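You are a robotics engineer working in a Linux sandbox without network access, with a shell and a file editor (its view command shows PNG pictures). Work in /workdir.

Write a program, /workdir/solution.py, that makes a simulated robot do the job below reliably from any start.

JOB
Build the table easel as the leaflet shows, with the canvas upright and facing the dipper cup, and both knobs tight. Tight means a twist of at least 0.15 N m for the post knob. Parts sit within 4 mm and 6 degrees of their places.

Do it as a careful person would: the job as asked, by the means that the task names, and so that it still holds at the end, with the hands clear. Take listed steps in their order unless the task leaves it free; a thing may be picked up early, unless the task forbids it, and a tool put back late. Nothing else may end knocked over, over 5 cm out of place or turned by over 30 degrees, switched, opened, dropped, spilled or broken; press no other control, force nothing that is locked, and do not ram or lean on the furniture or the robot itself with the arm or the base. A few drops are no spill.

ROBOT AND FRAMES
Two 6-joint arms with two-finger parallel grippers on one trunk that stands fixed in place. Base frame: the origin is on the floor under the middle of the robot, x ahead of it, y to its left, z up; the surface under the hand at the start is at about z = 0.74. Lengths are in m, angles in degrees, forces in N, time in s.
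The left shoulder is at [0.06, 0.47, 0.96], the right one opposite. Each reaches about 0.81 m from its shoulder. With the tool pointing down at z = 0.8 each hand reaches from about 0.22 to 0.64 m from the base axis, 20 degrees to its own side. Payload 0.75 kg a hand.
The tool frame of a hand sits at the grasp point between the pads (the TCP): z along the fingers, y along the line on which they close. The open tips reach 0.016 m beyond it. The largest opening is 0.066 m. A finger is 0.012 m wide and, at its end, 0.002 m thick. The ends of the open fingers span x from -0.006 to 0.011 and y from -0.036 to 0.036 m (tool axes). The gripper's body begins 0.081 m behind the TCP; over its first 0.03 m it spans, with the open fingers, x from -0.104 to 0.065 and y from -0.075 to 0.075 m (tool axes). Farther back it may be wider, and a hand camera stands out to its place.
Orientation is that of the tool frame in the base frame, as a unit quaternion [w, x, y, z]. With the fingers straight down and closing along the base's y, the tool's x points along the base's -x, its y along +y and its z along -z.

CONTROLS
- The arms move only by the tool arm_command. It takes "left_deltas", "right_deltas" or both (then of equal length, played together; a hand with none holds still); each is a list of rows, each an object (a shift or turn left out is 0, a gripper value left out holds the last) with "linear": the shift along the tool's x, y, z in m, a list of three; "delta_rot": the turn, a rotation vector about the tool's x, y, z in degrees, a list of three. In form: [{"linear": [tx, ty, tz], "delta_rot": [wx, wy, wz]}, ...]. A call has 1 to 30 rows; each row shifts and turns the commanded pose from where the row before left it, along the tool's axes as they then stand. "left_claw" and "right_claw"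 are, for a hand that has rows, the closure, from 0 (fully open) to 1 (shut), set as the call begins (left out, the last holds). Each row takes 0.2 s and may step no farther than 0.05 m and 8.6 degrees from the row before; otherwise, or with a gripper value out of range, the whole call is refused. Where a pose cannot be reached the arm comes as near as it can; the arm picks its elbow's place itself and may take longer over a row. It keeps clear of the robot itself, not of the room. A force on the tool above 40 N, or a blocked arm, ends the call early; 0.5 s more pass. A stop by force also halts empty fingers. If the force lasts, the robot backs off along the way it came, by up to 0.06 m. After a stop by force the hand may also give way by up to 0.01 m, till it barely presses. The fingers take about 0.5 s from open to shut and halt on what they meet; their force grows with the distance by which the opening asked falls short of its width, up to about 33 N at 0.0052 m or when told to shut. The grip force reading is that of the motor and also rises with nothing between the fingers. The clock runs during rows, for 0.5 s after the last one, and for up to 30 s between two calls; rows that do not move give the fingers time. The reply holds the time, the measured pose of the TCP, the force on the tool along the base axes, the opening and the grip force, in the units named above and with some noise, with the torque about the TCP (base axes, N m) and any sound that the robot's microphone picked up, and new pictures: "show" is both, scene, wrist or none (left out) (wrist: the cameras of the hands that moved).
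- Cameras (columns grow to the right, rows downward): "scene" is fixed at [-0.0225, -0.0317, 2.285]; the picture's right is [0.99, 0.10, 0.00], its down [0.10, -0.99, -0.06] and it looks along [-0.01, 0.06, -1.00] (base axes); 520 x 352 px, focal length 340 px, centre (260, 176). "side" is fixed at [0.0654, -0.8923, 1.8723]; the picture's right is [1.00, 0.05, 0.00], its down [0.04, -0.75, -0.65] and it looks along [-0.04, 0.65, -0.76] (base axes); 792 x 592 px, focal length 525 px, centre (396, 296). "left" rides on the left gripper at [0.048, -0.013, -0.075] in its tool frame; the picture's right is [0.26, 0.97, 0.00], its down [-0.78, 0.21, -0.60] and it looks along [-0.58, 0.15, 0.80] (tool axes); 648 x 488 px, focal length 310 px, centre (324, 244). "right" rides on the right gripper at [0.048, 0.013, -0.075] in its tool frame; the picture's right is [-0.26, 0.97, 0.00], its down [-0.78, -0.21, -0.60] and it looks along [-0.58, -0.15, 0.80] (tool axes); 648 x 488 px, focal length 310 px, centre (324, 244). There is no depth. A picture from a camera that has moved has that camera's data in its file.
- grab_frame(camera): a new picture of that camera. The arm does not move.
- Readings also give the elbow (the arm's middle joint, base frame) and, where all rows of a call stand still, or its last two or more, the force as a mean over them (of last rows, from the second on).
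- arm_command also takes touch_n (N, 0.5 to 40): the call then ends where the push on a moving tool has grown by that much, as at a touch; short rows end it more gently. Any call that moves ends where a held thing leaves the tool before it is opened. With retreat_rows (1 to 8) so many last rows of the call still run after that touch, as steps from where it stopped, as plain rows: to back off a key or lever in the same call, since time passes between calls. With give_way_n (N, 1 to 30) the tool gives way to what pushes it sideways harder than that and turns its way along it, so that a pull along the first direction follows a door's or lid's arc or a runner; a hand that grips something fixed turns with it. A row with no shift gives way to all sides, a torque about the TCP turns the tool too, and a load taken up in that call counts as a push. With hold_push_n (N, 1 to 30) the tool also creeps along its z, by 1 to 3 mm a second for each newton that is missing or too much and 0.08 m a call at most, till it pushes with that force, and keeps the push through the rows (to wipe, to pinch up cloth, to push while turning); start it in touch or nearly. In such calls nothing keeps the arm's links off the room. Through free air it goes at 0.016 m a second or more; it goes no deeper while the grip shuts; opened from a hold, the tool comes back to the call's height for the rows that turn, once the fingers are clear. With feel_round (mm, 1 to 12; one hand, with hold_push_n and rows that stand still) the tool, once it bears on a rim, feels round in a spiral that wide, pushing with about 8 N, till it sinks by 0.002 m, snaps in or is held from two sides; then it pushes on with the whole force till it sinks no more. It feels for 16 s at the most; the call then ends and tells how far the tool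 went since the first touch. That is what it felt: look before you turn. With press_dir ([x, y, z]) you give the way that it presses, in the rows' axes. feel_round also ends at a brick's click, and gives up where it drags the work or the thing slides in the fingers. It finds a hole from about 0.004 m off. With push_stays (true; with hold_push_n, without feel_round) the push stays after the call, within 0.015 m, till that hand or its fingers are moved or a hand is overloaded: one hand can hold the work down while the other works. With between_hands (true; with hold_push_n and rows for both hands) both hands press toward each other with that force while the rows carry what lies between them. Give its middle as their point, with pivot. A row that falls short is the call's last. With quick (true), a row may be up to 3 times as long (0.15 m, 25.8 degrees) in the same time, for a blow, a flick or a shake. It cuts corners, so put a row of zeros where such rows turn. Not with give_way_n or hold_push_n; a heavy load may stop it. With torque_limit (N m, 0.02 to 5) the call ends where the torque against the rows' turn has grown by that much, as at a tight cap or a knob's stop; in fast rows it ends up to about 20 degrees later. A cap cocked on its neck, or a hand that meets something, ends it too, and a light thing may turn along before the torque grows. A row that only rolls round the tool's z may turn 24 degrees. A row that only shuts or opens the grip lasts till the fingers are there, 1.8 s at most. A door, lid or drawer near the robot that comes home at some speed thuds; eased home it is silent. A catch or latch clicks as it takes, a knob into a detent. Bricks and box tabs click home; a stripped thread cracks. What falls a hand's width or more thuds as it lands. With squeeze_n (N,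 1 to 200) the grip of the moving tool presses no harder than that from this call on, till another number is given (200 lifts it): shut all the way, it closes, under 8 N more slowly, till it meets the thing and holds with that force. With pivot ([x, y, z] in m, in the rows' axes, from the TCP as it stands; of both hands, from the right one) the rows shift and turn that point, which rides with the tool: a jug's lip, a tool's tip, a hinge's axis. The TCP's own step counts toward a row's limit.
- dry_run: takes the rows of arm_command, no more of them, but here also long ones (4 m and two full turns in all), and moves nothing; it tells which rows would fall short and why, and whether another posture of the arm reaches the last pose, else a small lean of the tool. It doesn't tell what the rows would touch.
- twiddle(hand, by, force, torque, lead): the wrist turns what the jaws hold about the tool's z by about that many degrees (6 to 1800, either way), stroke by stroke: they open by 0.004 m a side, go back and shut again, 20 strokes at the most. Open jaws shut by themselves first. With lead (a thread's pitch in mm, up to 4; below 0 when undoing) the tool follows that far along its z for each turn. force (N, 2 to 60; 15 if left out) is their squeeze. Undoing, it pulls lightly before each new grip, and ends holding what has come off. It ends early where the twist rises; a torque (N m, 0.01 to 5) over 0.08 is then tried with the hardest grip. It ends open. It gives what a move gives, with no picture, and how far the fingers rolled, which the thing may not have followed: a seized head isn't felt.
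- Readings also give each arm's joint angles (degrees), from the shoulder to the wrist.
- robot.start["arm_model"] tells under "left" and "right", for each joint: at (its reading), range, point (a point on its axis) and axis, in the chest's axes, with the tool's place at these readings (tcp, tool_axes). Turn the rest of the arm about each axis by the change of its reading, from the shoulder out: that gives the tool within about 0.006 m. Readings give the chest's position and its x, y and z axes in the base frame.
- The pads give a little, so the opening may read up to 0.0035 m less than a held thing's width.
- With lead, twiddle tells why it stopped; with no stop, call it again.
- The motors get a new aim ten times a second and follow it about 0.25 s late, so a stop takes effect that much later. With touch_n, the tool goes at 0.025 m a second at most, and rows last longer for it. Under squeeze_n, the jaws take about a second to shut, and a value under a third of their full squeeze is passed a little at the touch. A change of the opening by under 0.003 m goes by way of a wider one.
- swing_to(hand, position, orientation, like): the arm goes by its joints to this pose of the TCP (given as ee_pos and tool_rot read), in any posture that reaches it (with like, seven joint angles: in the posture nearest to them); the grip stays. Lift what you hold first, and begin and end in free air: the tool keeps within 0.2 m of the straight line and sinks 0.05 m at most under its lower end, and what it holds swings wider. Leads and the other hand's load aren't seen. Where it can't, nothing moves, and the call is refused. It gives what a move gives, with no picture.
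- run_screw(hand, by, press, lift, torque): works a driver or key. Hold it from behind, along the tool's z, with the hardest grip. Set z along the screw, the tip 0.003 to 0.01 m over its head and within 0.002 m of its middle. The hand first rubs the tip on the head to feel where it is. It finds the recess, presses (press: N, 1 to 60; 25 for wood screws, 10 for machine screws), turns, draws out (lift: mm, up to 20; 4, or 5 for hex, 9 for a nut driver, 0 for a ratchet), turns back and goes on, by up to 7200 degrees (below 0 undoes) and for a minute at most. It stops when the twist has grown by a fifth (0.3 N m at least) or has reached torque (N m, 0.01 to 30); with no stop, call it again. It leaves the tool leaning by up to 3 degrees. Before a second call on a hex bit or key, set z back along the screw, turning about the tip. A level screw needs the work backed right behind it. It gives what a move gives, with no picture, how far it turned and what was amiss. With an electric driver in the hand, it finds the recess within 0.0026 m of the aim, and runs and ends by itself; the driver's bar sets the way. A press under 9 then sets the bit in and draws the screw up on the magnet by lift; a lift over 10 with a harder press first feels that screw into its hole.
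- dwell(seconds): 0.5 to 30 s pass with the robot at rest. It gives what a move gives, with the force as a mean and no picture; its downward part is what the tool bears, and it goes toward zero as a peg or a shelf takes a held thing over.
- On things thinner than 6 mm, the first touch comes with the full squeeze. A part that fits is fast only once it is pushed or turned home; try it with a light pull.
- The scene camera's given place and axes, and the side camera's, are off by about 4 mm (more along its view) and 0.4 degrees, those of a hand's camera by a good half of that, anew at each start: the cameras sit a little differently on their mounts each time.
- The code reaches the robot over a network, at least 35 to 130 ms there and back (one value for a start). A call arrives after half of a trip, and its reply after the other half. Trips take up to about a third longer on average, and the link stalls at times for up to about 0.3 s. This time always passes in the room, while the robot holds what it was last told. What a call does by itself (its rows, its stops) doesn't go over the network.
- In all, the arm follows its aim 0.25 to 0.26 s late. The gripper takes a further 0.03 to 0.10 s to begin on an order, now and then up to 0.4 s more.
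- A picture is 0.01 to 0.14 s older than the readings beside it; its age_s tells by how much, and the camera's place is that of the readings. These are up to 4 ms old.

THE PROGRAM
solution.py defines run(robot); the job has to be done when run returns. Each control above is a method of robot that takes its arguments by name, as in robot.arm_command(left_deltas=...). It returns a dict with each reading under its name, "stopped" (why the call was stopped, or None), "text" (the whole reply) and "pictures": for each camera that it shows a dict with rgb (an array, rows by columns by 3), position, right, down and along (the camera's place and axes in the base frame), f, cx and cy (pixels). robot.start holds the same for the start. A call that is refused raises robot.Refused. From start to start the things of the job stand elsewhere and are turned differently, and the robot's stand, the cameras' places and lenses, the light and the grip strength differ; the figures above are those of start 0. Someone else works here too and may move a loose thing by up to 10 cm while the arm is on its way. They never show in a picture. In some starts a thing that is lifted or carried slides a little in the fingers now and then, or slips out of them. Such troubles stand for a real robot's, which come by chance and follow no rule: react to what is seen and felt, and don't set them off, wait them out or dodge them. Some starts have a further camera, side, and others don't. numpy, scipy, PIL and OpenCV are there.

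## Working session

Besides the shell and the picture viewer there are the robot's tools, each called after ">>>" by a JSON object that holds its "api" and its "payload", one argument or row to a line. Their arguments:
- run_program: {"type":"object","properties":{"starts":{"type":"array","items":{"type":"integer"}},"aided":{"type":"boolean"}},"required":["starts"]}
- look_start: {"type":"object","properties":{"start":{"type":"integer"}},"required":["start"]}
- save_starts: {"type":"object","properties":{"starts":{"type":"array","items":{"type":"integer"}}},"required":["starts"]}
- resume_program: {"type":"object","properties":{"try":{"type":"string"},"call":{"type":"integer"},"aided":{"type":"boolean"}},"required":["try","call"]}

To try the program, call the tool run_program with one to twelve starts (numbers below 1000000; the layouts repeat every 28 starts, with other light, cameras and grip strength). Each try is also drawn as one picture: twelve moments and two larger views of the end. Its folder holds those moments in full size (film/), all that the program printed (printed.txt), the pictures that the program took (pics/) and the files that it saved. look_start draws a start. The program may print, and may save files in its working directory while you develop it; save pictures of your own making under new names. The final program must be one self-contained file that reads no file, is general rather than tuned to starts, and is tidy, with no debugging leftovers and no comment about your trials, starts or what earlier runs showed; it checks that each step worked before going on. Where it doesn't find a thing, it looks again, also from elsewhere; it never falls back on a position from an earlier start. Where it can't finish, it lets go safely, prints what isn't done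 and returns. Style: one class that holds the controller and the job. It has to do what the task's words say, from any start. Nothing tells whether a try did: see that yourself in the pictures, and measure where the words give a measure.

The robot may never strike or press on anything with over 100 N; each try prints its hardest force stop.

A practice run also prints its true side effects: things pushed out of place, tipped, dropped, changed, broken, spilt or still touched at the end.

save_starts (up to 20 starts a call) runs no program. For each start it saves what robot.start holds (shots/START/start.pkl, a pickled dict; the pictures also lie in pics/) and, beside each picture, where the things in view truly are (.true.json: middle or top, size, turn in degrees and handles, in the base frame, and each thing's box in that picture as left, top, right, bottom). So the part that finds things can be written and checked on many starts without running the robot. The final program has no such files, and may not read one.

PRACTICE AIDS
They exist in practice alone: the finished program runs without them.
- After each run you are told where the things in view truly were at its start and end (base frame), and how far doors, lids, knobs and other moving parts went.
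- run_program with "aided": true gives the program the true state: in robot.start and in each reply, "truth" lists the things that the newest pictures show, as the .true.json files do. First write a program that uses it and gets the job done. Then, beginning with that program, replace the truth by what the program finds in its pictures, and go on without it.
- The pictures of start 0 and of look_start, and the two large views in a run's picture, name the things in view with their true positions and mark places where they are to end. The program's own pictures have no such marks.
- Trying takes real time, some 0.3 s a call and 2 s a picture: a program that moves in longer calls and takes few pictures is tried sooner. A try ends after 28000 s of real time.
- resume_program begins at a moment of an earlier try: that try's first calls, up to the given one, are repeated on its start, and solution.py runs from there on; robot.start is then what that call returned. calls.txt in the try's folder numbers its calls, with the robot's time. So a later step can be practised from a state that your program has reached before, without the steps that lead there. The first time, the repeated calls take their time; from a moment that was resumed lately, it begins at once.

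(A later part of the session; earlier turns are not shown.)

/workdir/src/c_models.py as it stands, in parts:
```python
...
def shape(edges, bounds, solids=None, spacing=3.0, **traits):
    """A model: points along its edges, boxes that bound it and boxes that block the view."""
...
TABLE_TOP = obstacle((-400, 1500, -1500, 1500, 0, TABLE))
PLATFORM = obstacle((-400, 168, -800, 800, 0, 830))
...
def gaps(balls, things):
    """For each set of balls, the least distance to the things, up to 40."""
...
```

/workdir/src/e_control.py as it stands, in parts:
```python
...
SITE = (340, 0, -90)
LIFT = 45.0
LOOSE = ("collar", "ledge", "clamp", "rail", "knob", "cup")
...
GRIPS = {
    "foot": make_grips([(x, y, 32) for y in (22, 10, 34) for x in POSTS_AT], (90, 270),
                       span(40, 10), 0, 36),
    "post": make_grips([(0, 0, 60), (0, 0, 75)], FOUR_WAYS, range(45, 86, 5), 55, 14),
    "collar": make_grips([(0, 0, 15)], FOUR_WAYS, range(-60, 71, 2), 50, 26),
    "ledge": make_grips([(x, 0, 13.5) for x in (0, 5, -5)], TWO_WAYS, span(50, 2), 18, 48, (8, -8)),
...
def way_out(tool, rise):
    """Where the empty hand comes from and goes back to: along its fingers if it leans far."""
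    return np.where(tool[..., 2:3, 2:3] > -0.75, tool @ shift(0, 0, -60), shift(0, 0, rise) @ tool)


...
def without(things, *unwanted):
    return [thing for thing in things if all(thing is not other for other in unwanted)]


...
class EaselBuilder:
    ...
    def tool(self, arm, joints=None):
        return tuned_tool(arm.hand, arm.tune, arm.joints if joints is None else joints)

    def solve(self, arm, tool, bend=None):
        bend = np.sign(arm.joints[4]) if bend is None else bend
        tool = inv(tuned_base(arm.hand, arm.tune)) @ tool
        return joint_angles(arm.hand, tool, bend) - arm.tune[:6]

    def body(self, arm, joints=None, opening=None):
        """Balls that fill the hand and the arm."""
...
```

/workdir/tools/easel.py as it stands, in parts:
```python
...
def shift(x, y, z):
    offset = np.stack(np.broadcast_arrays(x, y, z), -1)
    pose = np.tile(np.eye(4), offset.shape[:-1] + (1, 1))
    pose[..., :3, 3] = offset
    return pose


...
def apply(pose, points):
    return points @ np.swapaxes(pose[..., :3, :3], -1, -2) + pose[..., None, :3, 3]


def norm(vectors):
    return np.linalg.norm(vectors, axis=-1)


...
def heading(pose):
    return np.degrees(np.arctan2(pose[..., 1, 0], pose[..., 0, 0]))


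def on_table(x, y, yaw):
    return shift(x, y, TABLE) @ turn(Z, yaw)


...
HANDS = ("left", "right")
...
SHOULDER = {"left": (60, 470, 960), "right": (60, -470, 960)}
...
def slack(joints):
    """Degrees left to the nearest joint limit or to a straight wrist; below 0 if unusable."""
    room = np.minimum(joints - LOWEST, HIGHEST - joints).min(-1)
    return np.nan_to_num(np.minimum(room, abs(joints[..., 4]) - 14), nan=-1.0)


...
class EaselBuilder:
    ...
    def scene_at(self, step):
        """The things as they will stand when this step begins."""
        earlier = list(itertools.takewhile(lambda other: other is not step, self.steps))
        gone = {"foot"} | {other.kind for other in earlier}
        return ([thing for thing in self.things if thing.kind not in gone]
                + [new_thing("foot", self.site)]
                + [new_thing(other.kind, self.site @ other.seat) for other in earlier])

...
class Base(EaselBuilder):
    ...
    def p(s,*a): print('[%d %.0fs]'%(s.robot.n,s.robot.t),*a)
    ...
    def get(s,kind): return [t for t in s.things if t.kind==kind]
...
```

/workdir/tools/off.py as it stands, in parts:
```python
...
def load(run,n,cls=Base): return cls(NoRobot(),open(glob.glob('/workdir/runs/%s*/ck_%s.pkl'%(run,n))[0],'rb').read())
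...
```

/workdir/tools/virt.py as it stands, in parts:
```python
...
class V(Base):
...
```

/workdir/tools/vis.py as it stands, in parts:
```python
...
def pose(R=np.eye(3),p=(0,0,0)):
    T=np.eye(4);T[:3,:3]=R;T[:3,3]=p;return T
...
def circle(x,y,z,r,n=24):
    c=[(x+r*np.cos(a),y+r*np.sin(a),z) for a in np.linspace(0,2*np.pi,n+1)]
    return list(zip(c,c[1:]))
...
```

```bash
cd /workdir; cat src/f_plan.py src/g_handle.py src/z_main.py
```

```text
    # ------------------------------------------------------------ choosing grips

    def rate(self, arm, thing, pose, rise, grips, scene, wanted=True):
        """The cost of each grip, with the wrist bent either way, for taking or leaving the thing at
        this pose by a vertical stroke of `rise`. Infinite where it cannot be done."""
        heights = np.linspace(0, rise, int(rise / 30) + 2)
        stroke = (shift(0, 0, heights) @ pose)[:, None] @ grips.tool
        away = way_out(stroke[0], rise)
        tools = np.concatenate([stroke, [(stroke[0] + away) / 2, away]])
        joints = np.stack([self.solve(arm, tools, bend) for bend in (1, -1)], 1)
        room = slack(joints).min(0)
        usable = wanted & (room > 2) & (np.ptp(joints, axis=0).max(-1) < 90)
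        cost = np.full(usable.shape, np.inf)
        if usable.any():
            joints, resting = joints[:, usable], self.body(self.other(arm), PARKED)
            gap = self.clearance(arm, joints, grips.opening, without(scene, thing), resting)
            palm = moved_balls(self.tool(arm, joints[0]), HAND_BALLS * (1, SIDE[arm.hand], 1, 1))
            own = gaps(palm, [Record(shape=thing.shape, pose=pose)])
            tight = np.min([gap.min(0), own - 3, gap[-1] - 8], axis=0)
            cost[usable] = (np.where(tight > 1.5, 0, np.inf) + 3 * np.maximum(8 - tight, 0)
                            + np.maximum(14 - room[usable], 0)
                            + 0.4 * np.maximum(55 - joints[..., 2].min(0), 0))
        return cost

    def options(self, thing, poses, rise, grips, scene):
        """For each arm and each of the poses, the costs of the grips there."""
        return [Record(arm=arm, pose=pose, grips=grips,
                       costs=self.rate(arm, thing, pose, rise, grips, scene) + grips.cost)
                for arm in self.arms.values() for pose in poses]

    def seat_options(self, step, part, scene):
        turns = range(0, 360, max(90, part.shape.period))
        grips = SCREWING if step.kind == "knob" else GRIPS[step.kind]
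        return self.options(part, self.site @ step.seat @ turn(Z, turns), step.rise, grips, scene)

    def best_move(self, thing, options, pose, scene):
        """The best of the options that also lets the hand take or leave the thing at this pose."""
        best = None
        for arm in self.arms.values():
            own = [option for option in options if option.arm is arm]
            wanted = np.any([np.isfinite(option.costs) for option in own], axis=0)
            if not wanted.any():
                continue
            grips = own[0].grips
            costs = self.rate(arm, thing, pose, LIFT, grips, scene, wanted) + [o.costs for o in own]
            k, up, i = np.unravel_index(costs.argmin(), costs.shape)
            if costs[k, up, i] < (best.cost if best else np.inf):
                best = Record(arm=arm, thing=thing, goal=own[k].pose, cost=costs[k, up, i],
                              bend=1 - 2 * up, grip=grips.tool[i], opening=grips.opening,
                              lean=np.eye(4), final=True)
        return best

    def taking_options(self, part, scene):
        """The ways to take a part from where it lies, leaning no more than need be."""
        grips = GRIPS[part.kind]
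        for lean in grips.leans:
            options = self.options(part, [part.pose @ lean], LIFT, grips, scene)
            if any(np.isfinite(option.costs).any() for option in options):
                return options, lean
        return [], None

    def scene_at(self, step):
        """The things as they will stand when this step begins."""
        earlier = list(itertools.takewhile(lambda other: other is not step, self.steps))
        gone = {"foot"} | {other.kind for other in earlier}
        return ([thing for thing in self.things if thing.kind not in gone]
                + [new_thing("foot", self.site)]
                + [new_thing(other.kind, self.site @ other.seat) for other in earlier])

    def open_steps(self, kind):
        return [step for step in self.steps if step.kind == kind and not step.part]

    def free_spots(self, part, taboo):
        """Poses on the table with room round the part, the handier ones mostly first."""
        x, y, yaw = grid(range(250, 610, 25), span(450, 25), range(0, 360, 30)).T
        effort = norm(np.c_[x, y] - (part.pose[:2, 3] + self.site[:2, 3]) / 2)
        order = np.argsort(effort + self.random.uniform(0, 250, len(x)))
        others = without(self.things, part) + [PLATFORM, *taboo]
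        for some in np.array_split(order, 50):
            poses = on_table(x[some], y[some], yaw[some])
            yield from poses[gap_to(part, others, poses) > 22]

    def move_aside(self, part, steps, taboo=()):
        """A move to a free spot on the table, if possible one from which the part can go straight
        to the seat of one of these steps."""
        taking, lean = self.taking_options(part, self.things)
        future = self.scene_at(steps[-1])
        onward = sum((self.seat_options(step, part, self.scene_at(step)) for step in steps), [])
        moves, halfway = [], []
        for spot in itertools.islice(self.free_spots(part, taboo), 500 if taking else 0):
            move = self.best_move(part, taking, spot, self.things)
            if move:
                move.goal, move.lean, move.final = spot, lean, False
                later = self.best_move(part, onward, spot, future)
                move.cost += later.cost if later else 0.2 * norm(spot[:2, 3] - self.site[:2, 3])
                (moves if later else halfway).append(move)
            if len(moves) == 12:
                break
        return cheapest(moves or halfway)

    def plan(self, step):
        """The next move for a step: to the seat if that can be done, else to a better spot."""
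        parts = [thing for thing in self.things if thing.kind == step.kind and thing.seat is None]
        onward = self.seat_options(step, parts[0], self.things)
        move = cheapest(self.best_move(part, onward, part.pose, self.things) for part in parts)
        if move is None and step.kind not in ("post", "canvas"):
            move = cheapest(self.move_aside(part, [step]) for part in parts)
        return move

    # ------------------------------------------------------------ planning the foot's place

    def loose_parts(self):
        return [thing for thing in self.things if thing.kind in LOOSE and thing.seat is None]

    def foot_path(self, site):
        """Poses that take the foot to the site clear of what must stay and past few loose parts,
        and the cost of that."""
        loose = self.loose_parts()
        fixed = without(self.things, self.foot, *loose) + [PLATFORM]
        start, end = self.foot.pose[:2, 3], site[:2, 3]
        short = wrap(heading(site) - heading(self.foot.pose))
        margin = min(12, gap_to(self.foot, fixed) - 1)
        progress, best = np.linspace(0, 1, 25), (None, np.inf)
        for sweep, detour, turning in itertools.product(
                {short, short - np.copysign(360 * (abs(short) > 120), short)},
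                grid(span(40, 40), span(40, 40)), ((0, 1), (0, .5), (.5, 1), (.4, .6))):
            places = (start + progress[:, None] * (end - start)
                      + (1 - abs(2 * progress[:, None] - 1)) * detour)
            yaws = heading(self.foot.pose) + np.interp(progress, turning, (0, sweep))
            path = on_table(*places.T, yaws)
            cost = 0.3 * norm(detour) + 0.1 * abs(sweep) - 5 * np.ptp(turning)
            if cost < best[1]:
                room = gap_to(self.foot, fixed, path).min()
                if room > margin:
                    cost += 2 * max(20 - room, 0) + 25 * len(self.swept(path, loose))
                    best = min(best, (path, cost), key=lambda result: result[1])
        return best

    def swept(self, path, parts):
        foot = new_thing("foot", np.eye(4))
        return [part for part in parts if gap_to(part, [foot], inv(path) @ part.pose).min() < 14]

    def choose_site(self):
        """A place for the easel that both hands reach, and that the posts and the canvas can be
        brought to in one go."""
        fixed = without(self.things, self.foot, *self.loose_parts())
        offsets = grid(span(40, 20), span(60, 20), span(15, 15))
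        sites = on_table(*(offsets + SITE).T)
        room = gap_to(self.foot, fixed, sites)
        cost = norm(offsets) + 3 * np.maximum(35 - room, 0)
        for self.site in sites[np.argsort(cost)[:40]]:
            if all(self.goes_straight(step) for step in self.steps if step.kind not in LOOSE):
                if self.foot_path(self.site)[0] is not None:
                    return
        raise RuntimeError("there is no place to build the easel")

    def goes_straight(self, step):
        parts = [thing for thing in self.things if thing.kind == step.kind]
        scene = self.scene_at(step)
        onward = self.seat_options(step, parts[0], scene)
        return any(self.best_move(part, onward, part.pose, scene) for part in parts)

    def plan_clearing(self, path):
        """The next move that makes room for the foot's path and the easel, or None if there is room."""
        loose = self.loose_parts()
        hemmed_in = [part for part in loose if not self.taking_options(
            part, self.scene_at(self.open_steps(part.kind)[-1]))[0]]
        in_the_way = self.swept(path, loose) + hemmed_in
        if not in_the_way:
            return None
        taboo = [new_thing("foot", pose) for pose in path[::-3]]
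        loose.sort(key=lambda part: gap_to(part, in_the_way))
        for part in in_the_way + without(loose, *in_the_way)[:2]:
            move = self.move_aside(part, self.open_steps(part.kind), taboo)
            if move:
                return move
        raise RuntimeError(f"the {in_the_way[0].kind} cannot be taken out of the way")

    def plan_drag(self, path):
        """The grip that takes the foot farthest along its path, with the part that it covers."""
        grips, moves = GRIPS["foot"], []
        for arm in self.arms.values():
            costs, joints = grips.cost, None
            for count, pose in enumerate(path, 1):
                before, joints = joints, np.array([self.solve(arm, pose @ grips.tool, bend)
                                                   for bend in (1, -1)])
                going = np.isfinite(costs) & (count == 1 or abs(joints - before).max(-1) < 40)
                costs = np.maximum(costs, grips.cost + self.rate(
                    arm, self.foot, pose, LIFT, grips, self.things, going))
                if np.isinf(costs).all():
                    break
                up, i = np.unravel_index(costs.argmin(), costs.shape)
                moves.append(Record(arm=arm, thing=self.foot, path=path[:count], bend=1 - 2 * up,
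                                    cost=costs[up, i] - 5 * count - 30 * (count == len(path)),
                                    grip=grips.tool[i], opening=grips.opening, lean=np.eye(4)))
        return cheapest(move for move in moves if len(move.path) > 2)

    # ------------------------------------------------------------ taking and leaving

    def locate(self, thing, views):
        """Finds a thing near its supposed place on the table. Raises LookupError if it is gone."""
        motions = grid(span(8, 1), span(8, 1), 0, 0, 0, span(min(6, thing.shape.period // 16), 1))
        before = thing.pose
        thing.pose = hunt(views, [thing], before, motions, self.things) @ before
        fit(views, [(thing, ON_TABLE)], self.things, (4, 3, 2, 2))
        if thing.support < 0.4:
            thing.pose = before
            raise LookupError(f"the {thing.kind} is not where it was")

    def take(self, move):
        """Closes the hand on the thing as planned."""
        arm, thing = move.arm, move.thing
        self.swing(self.other(arm), PARKED)
        self.set_jaws(arm, move.opening)
        self.swing(arm, self.solve(arm, way_out(thing.pose @ move.grip, LIFT), move.bend))
        self.locate(thing, self.look(arm))
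        goal = thing.pose @ move.grip
        self.glide(arm, way_out(goal, LIFT))
        self.glide(arm, shift(0, 0, 3) @ goal, 6)
        self.settle(arm, goal, tolerance=1)
        self.set_jaws(arm, 0)
        if abs(arm.opening + 1 - GRIPS[thing.kind].width) > 3.5:
            self.release(move, LIFT)
            raise LookupError(f"the fingers missed the {thing.kind}")
        arm.load, arm.grip, arm.hold = thing, move.grip, inv(move.grip)

    def release(self, move, rise):
        arm, move.arm.load = move.arm, None
        self.set_jaws(arm, move.opening)
        self.glide(arm, way_out(self.tool(arm, arm.target), rise), 8)

    def lift(self, arm):
        self.glide(arm, shift(0, 0, LIFT) @ self.tool(arm, arm.target), 5)

    def put_down(self, move):
        """Carries the thing to its spot on the table and leaves it there."""
        arm, thing = move.arm, move.thing
        self.swing(arm, self.solve(arm, shift(0, 0, LIFT) @ move.goal @ inv(arm.hold)))
        self.see_load(arm, self.look(arm))
        for height, pace in ((LIFT, 10), (4, 6), (-1.5, 2)):
            self.glide(arm, shift(0, 0, height) @ move.goal @ inv(arm.hold), pace)
        thing.pose = on_table(*thing.pose[:2, 3], heading(thing.pose))
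        self.release(move, LIFT)
        self.locate(thing, self.look(arm))

    def see_load(self, arm, views):
        """Finds how the load lies between the pads, where it can slide and swing but not askew.
        Gives how firmly they hold it."""
        load, pad = arm.load, self.tool(arm) @ shift(*PAD)
        ideal = self.tool(arm) @ inv(arm.grip)
        slid = untwist(inv(pad) @ load.pose @ inv(ideal) @ pad) * (1, 0, 1, 0, 1, 0)
        load.pose = pad @ twist(slid) @ inv(pad) @ ideal
        firm = BETWEEN_PADS @ carried_over(inv(load.pose) @ pad)
        slides = grid(span(10, 1), 0, span(10, 1), 0, span(14, 1), 0)
        tries = []
        for start in (load.pose, hunt(views, [load], pad, slides, self.things) @ load.pose):
            load.pose = start
            fit(views, [(load, firm)], self.things, (6, 4, 3, 2))
            tries.append((load.support - 0.08 * len(tries), load.pose))
        load.support, load.pose = max(tries, key=lambda result: result[0])
        arm.hold = inv(self.tool(arm)) @ load.pose
        return firm

    def mounted(self, *kinds):
        return [step.part for step in self.steps
                if step.part and (step.kind in kinds or not kinds)]

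    def measure(self, arm, watchers):
        """Finds how the load lies in the hand and how the easel stands, as that hand sees them."""
        views, load = self.look(*watchers), arm.load
        self.fit_easel(views, (load, self.see_load(arm, views[:1])))
        arm.hold = inv(self.tool(arm)) @ load.pose

    def fit_easel(self, views, *others):
        """Finds the foot, the mounted parts and the other things, as the first camera sees them."""
        easel, sideways = [self.foot, *self.mounted()], grid(span(6, .5), span(6, .5), 0, 0, 0, 0)
        self.set_easel(on_table(*self.foot.pose[:2, 3], heading(self.foot.pose)))
        self.set_easel(hunt(views[:1], easel, views[0].pose, sideways, self.things) @ self.foot.pose)
        for view in views[1:]:
            error = hunt([view], easel + [thing for thing, _ in others], view.pose, sideways, self.things)
            view.pose = inv(error) @ view.pose
        loose = [(self.foot, ON_SITE)] + [(part, MOUNTED) for part in easel[1:]]
        fit(views, loose + list(others), self.things, view_holds=[STEADY, ADRIFT][:len(views)])

    def set_easel(self, pose):
        self.foot.pose = pose
        for part in self.mounted():
            part.pose = pose @ part.seat

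    # ------------------------------------------------------------ mounting

    def guides(self, step):
        """The things that the part of this step fits into or onto."""
        if step.kind in ("post", "cup"):
            return [self.foot]
        if step.kind == "canvas":
            return self.mounted("ledge")
        return [post for post in self.mounted("post") if abs(step.seat - post.seat)[0, 3] < 99]

    def on_the_way(self, step, seat, height):
        """The pose of the part at this height over its seat, in line with its guides."""
        pose = shift(0, 0, height) @ seat
        places, offsets = [], []
        for guide in self.guides(step):
            ideal = np.eye(4) if guide is self.foot else guide.seat
            spots = self.fitting_points(step, pose)
            if guide.kind == "post":
                spots = np.array([[*ideal[:2, 3], min(pose[2, 3], STUD_TOP)]])
            places.append(spots)
            offsets.append(apply(inv(self.foot.pose) @ guide.pose @ inv(ideal), spots) - spots)
        places, offsets = np.vstack(places), np.vstack(offsets)
        arms = places[:, 0] - places[:, 0].mean()
        yaw = np.degrees(arms @ offsets[:, 1] / (arms @ arms + 1))
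        return self.foot.pose @ shift(*offsets.mean(0)) @ pose @ turn(Z, yaw)

    @staticmethod
    def fitting_points(step, pose):
        """Where the underside of the part meets its guides."""
        reach = {"ledge": 80, "clamp": 80, "rail": 80, "canvas": 60}.get(step.kind, 0)
        return apply(pose, grid((-reach, reach), 10 * (step.kind == "ledge"), 0))

    def offset(self, step, seat, height, part):
        """How far the part's fitting points are from where they should be at this height."""
        return (self.fitting_points(step, part.pose)
                - self.fitting_points(step, self.on_the_way(step, seat, height)))

    def mount(self, step, move):
        """Carries the part over its seat and lowers it home."""
        arm, helper, part = move.arm, self.other(move.arm), move.thing
        seat = step.seat @ turn(Z, 90 * np.round(heading(inv(self.foot.pose) @ move.goal) / 90))

        def tool_at(height):
            return self.on_the_way(step, seat, height) @ inv(arm.hold)

        if step.kind == "knob":
            seat = seat @ turn(Z, 150 + SIDE[arm.hand] * self.solve(arm, tool_at(0))[5])
        self.swing(arm, self.solve(arm, tool_at(step.rise)))
        stroke = self.solve(arm, np.array([tool_at(h) for h in np.linspace(0, step.rise, 5)]))
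        mouth = self.fitting_points(step, self.on_the_way(step, seat, step.entry))
        sight = unit(mouth.mean(0) - (tool_at(step.entry) @ CAMERA[arm.hand])[:3, 3])
        watchers = [arm]
        if self.go_and_see(helper, np.vstack([mouth + (0, 0, 2), mouth + (0, 0, 8)]),
                           np.array([130, 170, 220]) + norm(mouth[0] - mouth[1]) / 2,
                           (15, 25, 35, 45), sight, self.body(arm, stroke).reshape(-1, 4)):
            watchers.append(helper)
        self.measure(arm, watchers)
        self.glide(arm, tool_at(step.rise))
        self.glide(arm, tool_at(step.entry + 6), 6)
        self.measure(arm, watchers)
        self.settle(arm, tool_at(step.entry + 3), self.fitting_points(step, arm.hold))
        return tool_at, watchers, seat

def run(robot):
    EaselBuilder(robot).run()
```

```bash
cd /workdir; cat tools/virt.py tools/devlib.py exp/common.py exp/e9.py exp/e10.py tools/off.py tools/sets.py tools/lay.py mk.py mkx.sh st py
```

```text
from sets import *
from lay import truth
class V(Base):
    def __init__(s,k):
        s.arms={h:Record(hand=h,tune=np.zeros(18),load=None,joints=PARKED,opening=66,bias=0) for h in HANDS}; s.steps=leaflet_steps(); s.random=np.random.default_rng(0)
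        T=tthings(k) if k in SETS else [new_thing(KIND[t['name']],tpose(t)) for t in truth(k) if t['name'] in KIND]
        s.things=T; g=s.get
        if not g('holder'): a,b=g('post'); P=a.pose.copy(); P[:3,3]=(a.pose[:3,3]+b.pose[:3,3])/2-(0,0,6); T.append(new_thing('holder',P))
        if not g('rest'): T.append(new_thing('rest',g('canvas')[0].pose@shift(0,0,-6)))
        s.foot=g('foot')[0]
        ys=np.hstack([apply(t.pose,t.shape.points)[:,1] for t in T if t.kind!='leaflet'])
        T.append(obstacle((170,1000,max(450,ys.max()+50),900,0,830),(170,1000,-900,min(-450,ys.min()-50),0,830)))
def d(m): return '%s%s%.0f%s'%(m.thing.kind[:4],m.arm.hand[0].upper(),m.cost,'*' if m.lean[2,3] else '')
def sim(k):
    c=V(k); o=[]; t0=time.time()
    try:
        c.choose_site(); o.append('site %.0f %.0f %.0f'%(*c.site[:2,3],heading(c.site)))
        for _ in range(14):
            path,_=c.foot_path(c.site); m=c.plan_clearing(path)
            if not m: break
            o.append('clr:'+d(m)); m.thing.pose=m.goal
        for _ in range(5):
            path,_=c.foot_path(c.site); m=c.plan_drag(path); o.append('drag%s%d/%.0f'%(m.arm.hand[0].upper(),len(m.path),m.cost+5*len(m.path)+30*(len(m.path)==25))); c.foot.pose=m.path[-1]
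            if len(m.path)==len(path): break
        for st in c.steps:
            if not [t for t in c.get(st.kind) if t.seat is None]: o.append('(none)'); continue
            for _ in range(4):
                m=c.plan(st)
                if not m: o.append('FAIL '+st.kind); return
                o.append(('' if m.final else 'rel:')+d(m)); m.thing.pose=m.goal
                if m.final: st.part=m.thing; m.thing.seat=inv(c.site)@m.goal; break
            else: o.append('FAIL loop'); return
    except Exception as e: o.append('FAIL %r'%e); traceback.print_exc()
    finally: print(k,' '.join(o),'%.0fs'%(time.time()-t0),flush=True)
    return c
if __name__=='__main__':
    for k in map(int,sys.argv[1:]): sim(k)

# ================= DEV =================
import pickle, io, time, os, base64, traceback
np.set_printoptions(suppress=True, linewidth=200, precision=2)
KIND={'leaflet':'leaflet','easel foot':'foot','easel post':'post','square collar':'collar','grooved ledge':'ledge','landscape canvas':'canvas','clamp bar':'clamp','head rail':'rail','dipper cup':'cup','post knob':'knob','canvas rest':'rest','post holder':'holder'}
class Proxy:
    def __init__(s,robot,n=0): s.r=robot; s.start=robot.start; s.Refused=robot.Refused; s.n=n; s.log=[]; s.truth=robot.start.get('truth'); s.t=robot.start['time']; s.ctl=None; s.last=robot.start
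    def __getattr__(s,name):
        def call(**k):
            d=getattr(s.r,name)(**k); s.n+=1; s.last=d
            if d.get('truth'): s.truth=d['truth']
            s.t=d.get('time',s.t)
            if d.get('stopped'): print('   STOPPED',s.n,name,d['stopped'])
            s.log.append((s.n,name,k,{a:b for a,b in d.items() if a not in('pictures','truth')}))
            return d
        return call
class Pk(pickle.Pickler):
    def persistent_id(s,o):
        for k,v in SHAPES.items():
            if o is v: return k
class Un(pickle.Unpickler):
    def persistent_load(s,k): return SHAPES[k]
def dumps(o):
    f=io.BytesIO(); Pk(f).dump(o); return f.getvalue()
def loads(b): return Un(io.BytesIO(b)).load()
def tpose(t): return shift(*(np.array(t['centre'])*1000-[0,0,t['size'][2]*500]))@turn(Z,t['yaw'])
def draw(view,things,scene,z=1):
    im=cv2.resize(np.clip(view.image[...,::-1],0,255).astype(np.uint8),None,fx=z,fy=z,interpolation=cv2.INTER_CUBIC)
    for t in things:
        for p in (outline(view,t,scene).pixels+.5)*z-.5: cv2.circle(im,(int(p[0]*16),int(p[1]*16)),10+3*z,(0,0,255),-1,cv2.LINE_AA,4)
    return im
class Base(EaselBuilder):
    def __init__(s,robot,state=None):
        s.moves=[]; s.meta=[]
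        if state:
            n,d=loads(state); s.__dict__.update(d); s.robot=Proxy(robot,n)
            if 'left_ee_pos' in robot.start: s.read(robot.start)
        else: EaselBuilder.__init__(s,Proxy(robot))
    def p(s,*a): print('[%d %.0fs]'%(s.robot.n,s.robot.t),*a)
    def state(s): return {k:v for k,v in s.__dict__.items() if k not in('robot','moves','meta','looked')}
    def ck(s,tag=''):
        open('ck_%d.pkl'%s.robot.n,'wb').write(dumps((s.robot.n,s.state()))); s.p('CK',tag)
    def steer(s,arm,aims,**o):
        q0=arm.joints; a0=arm.aim; r=EaselBuilder.steer(s,arm,aims,**o); s.moves.append((s.robot.n,'steer',arm.hand,q0,a0,np.array(aims),arm.joints,arm.load and arm.load.kind)); return r
    def swing_leg(s,arm,joints):
        q0=arm.joints; a0=arm.aim
        try: EaselBuilder.swing_leg(s,arm,joints)
        except s.robot.Refused as e: s.p('REFUSED',q0,joints,e); raise
        s.moves.append((s.robot.n,'swing',arm.hand,q0,a0,arm.aim[None],arm.joints,arm.load and arm.load.kind))
    def make_view(s,arm,picture):
        v=EaselBuilder.make_view(s,arm,picture); v.n=s.robot.n
        s.meta.append(dumps(dict(n=v.n,hand=v.hand,joints=v.joints,pose=v.pose,balls=v.balls,opening=arm.opening,tune=arm.tune,things=[(t.kind,t.pose) for t in s.things if hasattr(t,"kind")],truth=s.robot.last.get('truth'))))
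        return v
    def show(s,views,things,tag='',z=1):
        cv2.imwrite('dbg_%03d%s.jpg'%(views[0].n,tag),np.hstack([draw(v,things,s.things,z) for v in views]))
    def tr(s,*kinds):
        for t in s.robot.truth or []:
            if KIND.get(t['name']) in kinds: print('    truth',t['name'],t['centre'],t['yaw'],t['tilt'],t['foot_top_z'],{k:v for k,v in t.items() if k not in('name','centre','size','yaw','tilt','box','foot_top_z')} or '')
    def get(s,kind): return [t for t in s.things if t.kind==kind]
    def finish(s):
        pickle.dump((s.moves,s.meta,s.robot.log),open('trace.pkl','wb'))
def run(robot):
    c=Dev(robot,base64.b64decode(STATE) if STATE else None); t=time.time()
    try: c.main()
    except Exception: traceback.print_exc(file=__import__('sys').stdout)
    finally: c.ck('end'); c.finish(); print('real %.0f s cpu %.0f'%(time.time()-t,time.process_time()))
class Com(Base):
    def err(s,arm,goal,pt=(0,0,0)):
        T=s.tool(arm); return np.r_[(apply(T,np.array([pt]))-apply(goal,np.array([pt])))[0],untwist(T@inv(goal))[3:]]
    def F(s,arm): return s.robot.last[arm.hand+'_ft_force']
    def look(s,*arms):
        s.looked=EaselBuilder.look(s,*arms); return s.looked
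    def locate(s,t,views):
        T=t.pose
        try: EaselBuilder.locate(s,t,views)
        finally: s.p('locate',t.kind,untwist(inv(T)@t.pose),'sup %.2f %.0f'%(t.support,t.shown)); s.show(views,[t])
    def take(s,m):
        s.p('take',m.thing.kind,m.arm.hand,'cost %.1f bend %d tilt %.0f'%(m.cost,m.bend,np.degrees(np.arcsin(-m.grip[2,0]))),m.thing.pose[:3,3]); EaselBuilder.take(s,m); s.p('  grip %.1f'%m.arm.opening,s.robot.last[m.arm.hand+'_grasp_force'],s.err(m.arm,m.thing.pose@m.grip))
    def fit_easel(s,views,*others):
        F=s.foot.pose; EaselBuilder.fit_easel(s,views,*others); others=[o[0] for o in others]; L=[s.foot,*s.mounted()]
        f=lambda T:' '.join('%.1f'%x for x in untwist(T))
        s.p('  foot',f(inv(F)@s.foot.pose),' '.join('%s %.2f/%.0f'%(x.kind,x.support,x.shown) for x in (L[:3]+L[3:][-1:]+others))); s.show(views,L+list(others))
    def measure(s,arm,watchers):
        H=arm.hold; EaselBuilder.measure(s,arm,watchers); s.p('  hold',untwist(inv(H)@arm.hold).round(1))
    def settle(s,arm,goal,points=((0,0,0),),tolerance=.6):
        n=s.robot.n; EaselBuilder.settle(s,arm,goal,points,tolerance); s.p('  settled in',s.robot.n-n,(apply(s.tool(arm),np.array(points))-apply(goal,np.array(points))).ravel())
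    def trial(s,step,hs,end=True):
        while True:
            t=time.process_time(); m=s.plan(step); arm=m.arm; s.p('plan %.1fs'%(time.process_time()-t),m.final,m.goal[:3,3],heading(m.goal)); s.take(m); s.lift(arm)
            if m.final: break
            s.put_down(m); s.ck('relay')
        tool_at,W,seat=s.mount(step,m); s.tr(step.kind)
        for h in hs:
            s.glide(arm,tool_at(h),2.5 if h>step.entry-15 else 5); s.p('h',h,s.offset(step,seat,h,m.thing).ravel().round(1),s.F(arm))
        s.measure(arm,W); s.tr(step.kind); t=m.thing
        if not end: s.m=m; s.seat=seat; s.ck('held'); return m
        s.release(m,step.rise); t.seat=seat; step.part=t; t.pose=s.foot.pose@seat
        v=s.look(*W); s.fit_easel(v); s.p('seen',untwist(inv(s.foot.pose@seat)@t.pose),t.support); s.tr(step.kind,'foot'); s.note_foot(v); s.p(s.calibrate()[-4:]); s.ck(step.kind)
class Dev(Com):
    def kn(s):
        o=[]
        for t in s.robot.truth:
            if (t['name'] in('post knob','easel post') and t['centre'][2]>.8 and t['centre'][1]>0) or t['name'] in('easel foot','head rail'): o.append((t['name'][-4:],[int(round(x*1000)) for x in t['centre']],t['yaw']))
        return o
    def main(s):
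        step=s.steps[8]; m=s.m; arm=m.arm; seat=s.seat; o=s.other(arm); knob=m.thing
        s.roll(arm,40,pace=8)
        for j in range(14):
            r=s.roll(arm,6,pace=3); T=[r['left_wrist_torque']]
            s.look(o); r=s.robot.last; T.append(r['left_wrist_torque']); 
            s.p('%.0f lag %.2f'%(arm.aim[5],r['left_joint angles'][6]-arm.aim[5]),np.array(T)@s.tool(arm)[:3,2],s.tool(arm)[:3,3],'%.1f'%arm.opening,*s.kn())
UNSEEN = obstacle(np.eye(4), (170, 1000, -800, 800, 0, 960), (570, 1000, -800, 800, 0, 1010))
UNSEEN.shape.solids = TABLE_TOP.shape.bounds - (0,0,0,0,0,5)
class Dev(Com):
    def main(s):
        s.things=[UNSEEN]; seen={}
        def note():
            for t in s.robot.truth: seen[t['name'],tuple(t['centre'])]=t
        note()
        for arm in s.arms.values(): s.swing(arm,PARKED)
        for arm in s.arms.values():
            for x,y in ((290,350),(560,370),(600,100),(300,70)):
                if s.go_and_see(arm,np.array([(x,-SIDE[arm.hand]*y,TABLE)]),(380,),(65,77,89)): s.look(arm); note()
                else: s.p('no view',x,y)
            s.swing(arm,PARKED)
        foot=[tpose(t) for t in seen.values() if t['name']=='easel foot'][0]
        for arm in s.arms.values():
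            J,E=s.viewpoints(arm,foot[:3,3],(340,380),(50,60,70,80,89))
            J=J[s.random.permutation(len(J))[:1500]]; J=J[s.clearance(arm,J)>20]
            pick=[J[np.argmin(abs(J-arm.joints).sum(1))]]
            for k in range(6): pick.append(J[norm((J[:,None]-np.array(pick))*(1,1,1,.6,.8,.4)).min(1).argmax()])
            while pick:
                q=pick.pop(int(np.argmin([abs(q-arm.joints).sum() for q in pick])))
                s.swing(arm,q); s.look(arm); note()
            s.swing(arm,PARKED)
        pickle.dump(list(seen.values()),open('truth.pkl','wb'))
        s.things=[]
import sys,glob; sys.path.insert(0,'/workdir/tools')
from easel import *
class NoRobot:
    start={'time':0}; Refused=Exception
def load(run,n,cls=Base): return cls(NoRobot(),open(glob.glob('/workdir/runs/%s*/ck_%s.pkl'%(run,n))[0],'rb').read())
def views(run,c=None):
    d=glob.glob('/workdir/runs/%s*'%run)[0]; out=[]
    F={h:sorted((f for f in glob.glob(d+'/pics/*_%s.png'%h)),key=lambda f:int(f.split('/')[-1].split('_')[0])) for h in HANDS}
    for b in pickle.load(open(d+'/trace.pkl','rb'))[1]:
        m=loads(b); v=Record(**m); out.append(v)
    for v in out[::-1]: v.file=F[v.hand].pop()
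    return out
def ready(v,tune=None):
    tune=v.tune if tune is None else tune
    v.rgb=cv2.imread(v.file)[...,::-1]; v.image=cv2.GaussianBlur(v.rgb.astype(np.float32),(0,0),.7); v.focal=309.7; v.centre=np.array([323.5,243.5]); v.maps=None
    mount=tuned_mount(v.hand,tune); v.pose=tuned_tool(v.hand,tune,v.joints)@mount; v.free=finger_free(v,mount,v.opening); return v
from off import *
SETS={int(d.split('start')[1]):os.path.basename(d) for d in glob.glob('/workdir/runs/03[23]_*')}
def tr(s): return pickle.load(open('/workdir/runs/%s/truth.pkl'%SETS[s],'rb'))
def tthings(s): return [new_thing(KIND[t['name']],tpose(t)) for t in tr(s) if t['name'] in KIND]
def tviews(s):
    T=pickle.load(open('/workdir/runs/%s/tune.pkl'%SETS[s],'rb')); return [ready(v,T[v.hand]) for v in views(SETS[s])]
import json,glob,pickle,sys
import numpy as np
def truth(s):
    T={}
    out=[]
    for f in glob.glob(f'/workdir/shots/{s}/pics/*.true.json'):
        for t in json.load(open(f))['things']:
            k=(t['name'],tuple(t['centre']))
            if k not in T: T[k]=t
    return list(T.values())
if __name__=='__main__':
  for s in range(28):
    try: d=pickle.load(open(f'/workdir/shots/{s}/start.pkl','rb'))
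    except: continue
    print('==',s,list(d['pictures']),d['left_ee_pos'],d['right_ee_pos'],d['chest position'], d['arm_model']['left']['point'][1])
    if s<6:
      for t in sorted(truth(s),key=lambda t:t['name']): print('   ',t['name'],t['centre'],t['size'],t['yaw'],t['tilt'], {k:v for k,v in t.items() if k not in('name','centre','size','yaw','tilt','box')})
#!/usr/bin/env python3
"""mk.py [exp.py [run call]] -> solution.py ; without args: the final file"""
import sys,glob,base64,os
os.chdir('/workdir')
parts=sorted(glob.glob('src/*.py')); src=''.join(open(f).read() for f in parts)
open('tools/easel.py','w').write(src+open('tools/devlib.py').read())
if len(sys.argv)>1:
    st=''
    if len(sys.argv)>3: st=base64.b64encode(open(glob.glob('runs/%s*/ck_%s.pkl'%(sys.argv[2],sys.argv[3]))[0],'rb').read()).decode()
    src+=open('tools/devlib.py').read()+open(sys.argv[1]).read()+'\nSTATE=%r\n'%st
compile(src,'solution.py','exec'); open('solution.py','w').write(src)
#!/bin/bash
cd /workdir; f=$1; shift; cat exp/common.py exp/$f.py > /tmp/exp.py; ./mk.py /tmp/exp.py "$@"
#!/usr/bin/env python3
import cv2,numpy as np,glob,sys,os
d=glob.glob('/workdir/runs/%s*'%sys.argv[1])[0]
if len(sys.argv)==2: print(sorted(os.path.basename(f)[4:-4] for f in glob.glob(d+'/dbg_*'))); sys.exit()
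ims=[cv2.imread(glob.glob(d+'/dbg_*%s.jpg'%n.zfill(3))[0]) for n in sys.argv[2:]]
T=[im[:,i:i+648] for im in ims for i in range(0,im.shape[1],648)]
if len(T)%2: T.append(0*T[0])
cv2.imwrite('/workdir/view/a.png',np.vstack([np.hstack(T[i:i+2]) for i in range(0,len(T),2)]))
#!/bin/bash
cd /workdir; rm -f view/a.png; PYTHONPATH=$PYTHONPATH:/workdir/tools exec python3 "$@"
```

View /workdir/start0/pics/000_side.png

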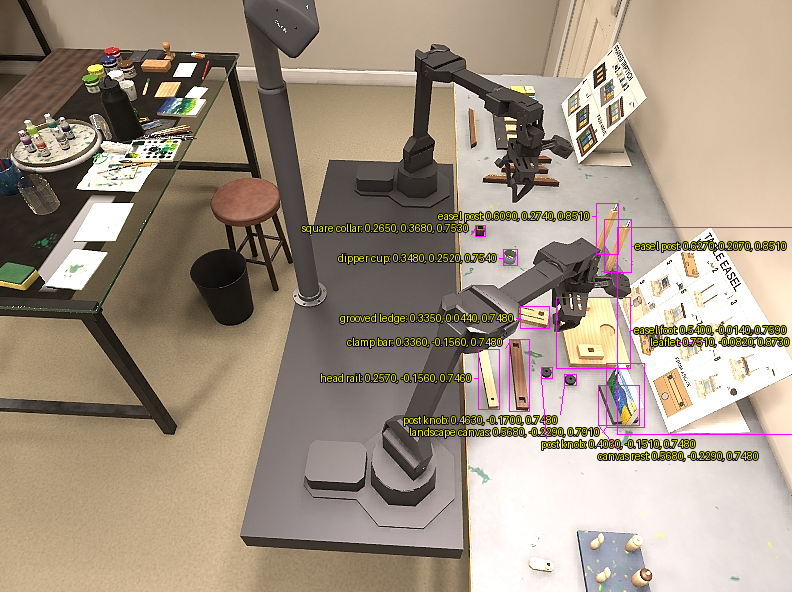

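```bash
cd /workdir; cat > /tmp/map.py <<'E'
from virt import *
ims=[]
for k in map(int,sys.argv[1:]):
    c=V(k); im=np.full((360,560,3),255,np.uint8)
    px=lambda p:(int(280-p[1]*.5),int(360-(p[0]-100)*.5))
    for y in (470,-470): cv2.circle(im,px((60,y)),int(606*.5),(200,200,200),1)
    for t in c.things+[PLATFORM]:
        for b in t.shape.bounds[:3]:
            P=apply(t.pose,np.array([(b[0],b[2],0),(b[1],b[2],0),(b[1],b[3],0),(b[0],b[3],0)]))
            cv2.polylines(im,[np.array([px(p) for p in P])],True,(0,0,0) if t.kind not in LOOSE else (0,0,255),1)
        if t.kind in LOOSE: cv2.putText(im,t.kind[:2],px(t.pose[:3,3]),0,.4,(255,0,0))
    cv2.putText(im,str(k),(5,15),0,.6,(0,0,0)); ims.append(im)
while len(ims)%3: ims.append(ims[0]*0)
cv2.imwrite('view/a.png',np.vstack([np.hstack(ims[i:i+3]) for i in range(0,len(ims),3)]))
E
./py /tmp/map.py 0 1 3 4 5 7 11 13 19 20 22 23
```

```text
(no output)
```

View /workdir/view/a.png

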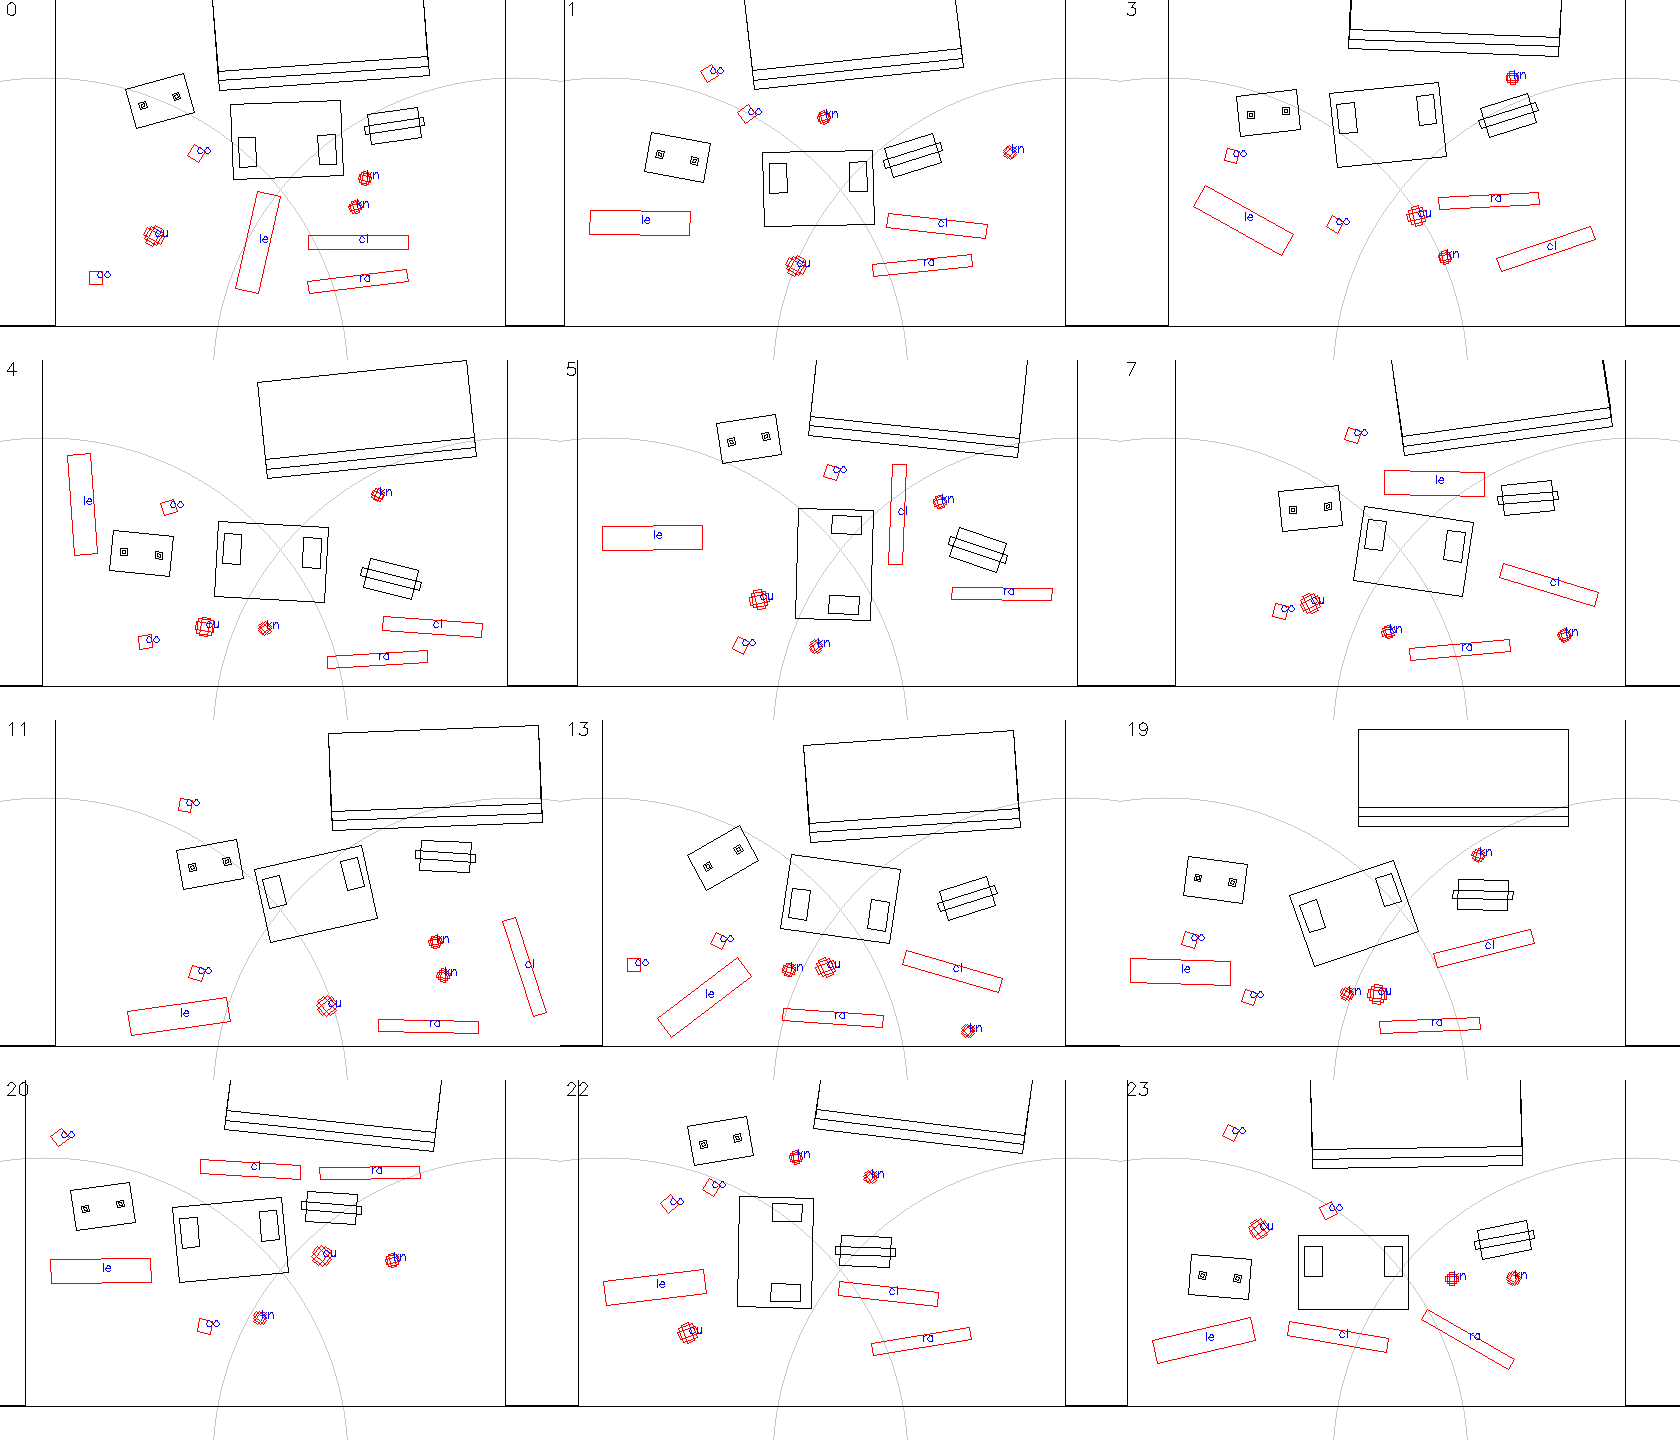

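```bash
cd /workdir; cat > /tmp/d7.py <<'E'
from virt import *
c=V(7); c.site=on_table(*SITE)
part=max(c.get('collar'),key=lambda t:t.pose[0,3]); print(part.pose[:3,3],heading(part.pose))
arm=c.arms['left']; g=GRIPS['collar']
for name,scene in (('now',c.things),('then',c.scene_at(c.steps[3]))):
  for bend in (1,-1):
    T=part.pose@g.tool; J=c.solve(arm,T,bend); Jl=c.solve(arm,shift(0,0,LIFT)@T,bend); Ja=c.solve(arm,way_out(T,LIFT),bend)
    for i in np.where(np.minimum(slack(J),slack(Jl))>0)[0][::2]:
        b=c.body(arm,np.array([J[i],Jl[i],Ja[i]]),g.opening)
        G=sorted((gaps(b,[t]).min().round(1),t.kind) for t in without(scene,part)+[TABLE_TOP])
        print(name,bend,'tilt %.0f'%np.degrees(np.arcsin(-g.tool[i][2,0])),J[i].round(0),'%.0f %.0f'%(slack(J[i]),slack(Ja[i])),[(float(a),k) for a,k in G[:2]])
E
./py /tmp/d7.py
```

```text
[669.  94. 740.] 161.0
now 1 tilt -60 [  36.   65.   60. -107.   15.  -64.] 1 6 [(-35.5, 'post'), (-11.0, 'holder')]
now 1 tilt -54 [  36.   65.   57.  -68.   14. -103.] 0 1 [(-36.0, 'post'), (-11.0, 'holder')]
now 1 tilt -50 [  35.   66.   53.  -46.   17. -125.] 0 1 [(-36.7, 'post'), (-11.0, 'holder')]
now 1 tilt 50 [ 35.  66.  52. -43.  18.  52.] 0 1 [(-40.2, 'post'), (-1.3, 'holder')]
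now 1 tilt 54 [ 35.  65.  55. -64.  15.  73.] 1 0 [(-36.0, 'post'), (-4.3, 'holder')]
now 1 tilt 58 [ 36.  65.  58. -91.  14. 100.] 0 3 [(-36.0, 'post'), (-4.4, 'holder')]
now 1 tilt 62 [  36.   65.   60. -114.   16.  123.] 1 8 [(-35.4, 'post'), (-5.4, 'obstacle')]
now -1 tilt -60 [ 36.  65.  60.  73. -15. 116.] 1 6 [(-35.5, 'post'), (-11.0, 'holder')]
now -1 tilt -54 [ 36.  65.  57. 112. -14.  77.] 0 1 [(-36.0, 'post'), (-11.0, 'holder')]
now -1 tilt -50 [ 35.  66.  53. 134. -17.  55.] 0 1 [(-36.7, 'post'), (-11.0, 'holder')]
now -1 tilt 50 [  35.   66.   52.  137.  -18. -128.] 0 1 [(-40.2, 'post'), (-1.3, 'holder')]
now -1 tilt 54 [  35.   65.   55.  116.  -15. -107.] 1 0 [(-36.0, 'post'), (-4.3, 'holder')]
now -1 tilt 58 [ 36.  65.  58.  89. -14. -80.] 0 3 [(-36.0, 'post'), (-4.4, 'holder')]
now -1 tilt 62 [ 36.  65.  60.  66. -16. -57.] 1 8 [(-35.4, 'post'), (-5.4, 'obstacle')]
then 1 tilt -60 [  36.   65.   60. -107.   15.  -64.] 1 6 [(-11.0, 'holder'), (-11.0, 'obstacle')]
then 1 tilt -54 [  36.   65.   57.  -68.   14. -103.] 0 1 [(-11.0, 'holder'), (-8.6, 'obstacle')]
then 1 tilt -50 [  35.   66.   53.  -46.   17. -125.] 0 1 [(-11.0, 'holder'), (2.4, 'obstacle')]
then 1 tilt 50 [ 35.  66.  52. -43.  18.  52.] 0 1 [(-1.3, 'holder'), (5.6, 'obstacle')]
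then 1 tilt 54 [ 35.  65.  55. -64.  15.  73.] 1 0 [(-4.3, 'holder'), (5.9, 'obstacle')]
then 1 tilt 58 [ 36.  65.  58. -91.  14. 100.] 0 3 [(-4.4, 'holder'), (1.6, 'obstacle')]
then 1 tilt 62 [  36.   65.   60. -114.   16.  123.] 1 8 [(-5.4, 'obstacle'), (-4.4, 'holder')]
then -1 tilt -60 [ 36.  65.  60.  73. -15. 116.] 1 6 [(-11.0, 'holder'), (-11.0, 'obstacle')]
then -1 tilt -54 [ 36.  65.  57. 112. -14.  77.] 0 1 [(-11.0, 'holder'), (-8.6, 'obstacle')]
then -1 tilt -50 [ 35.  66.  53. 134. -17.  55.] 0 1 [(-11.0, 'holder'), (2.4, 'obstacle')]
then -1 tilt 50 [  35.   66.   52.  137.  -18. -128.] 0 1 [(-1.3, 'holder'), (5.6, 'obstacle')]
then -1 tilt 54 [  35.   65.   55.  116.  -15. -107.] 1 0 [(-4.3, 'holder'), (5.9, 'obstacle')]
then -1 tilt 58 [ 36.  65.  58.  89. -14. -80.] 0 3 [(-4.4, 'holder'), (1.6, 'obstacle')]
then -1 tilt 62 [ 36.  65.  60.  66. -16. -57.] 1 8 [(-5.4, 'obstacle'), (-4.4, 'holder')]
```

```bash
cd /workdir; python3 -c "
import pickle
d=pickle.load(open('shots/0/start.pkl','rb')); print(d['arm_model']['left']['range'])"; cat > /tmp/far.py <<'E'
from virt import *
for k in range(28):
    c=V(k); o=[]
    for t in c.things:
        if t.kind in GRIPS:
            d=min(norm(t.pose[:2,3]-SHOULDER[h][:2]) for h in HANDS)
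            if d>640 and t.kind!='foot': o.append('%s(%.0f,%.0f,%.0f) %.0f'%(t.kind,*t.pose[:2,3],heading(t.pose),d))
    print(k,len(c.things),*o)
E
./py /tmp/far.py
```

```text
[[-175.0, 175.0], [-104.0, 70.0], [0.0, 0.0], [2.0, 178.0], [-175.0, 175.0], [-105.0, 126.0], [-175.0, 175.0]]
0 16
1 16 collar(673,261,124) 648 knob(585,32,-165) 684
2 15 knob(515,-15,-76) 643
3 16 knob(664,-225,2) 652
4 16
5 16 post(656,217,-81) 647 collar(595,16,-18) 702 post(667,148,-81) 687
6 15 collar(643,-25,1) 733
7 16 collar(669,94,161) 716 ledge(573,-69,89) 651
8 15 collar(650,199,40) 649 knob(645,-69,-49) 709
9 15
10 16
11 16 collar(649,189,-99) 653
12 15
13 16
14 16 knob(582,20,133) 689
15 16
16 15 collar(702,157,-133) 714
17 16
18 16
19 16
20 16 collar(705,440,-144) 646 clamp(641,59,87) 712 rail(634,-180,-89) 643
21 15
22 16 post(691,273,-80) 661 post(704,205,-80) 696 knob(626,-61,-141) 698 knob(665,88,-171) 716
23 16 collar(714,338,152) 667
24 16 collar(609,49,179) 692 post(639,155,-60) 659
25 15 knob(623,143,102) 651
26 16 post(649,161,-118) 665 post(616,99,-118) 668
27 16 post(631,75,-70) 694 knob(547,-20,-53) 663
```

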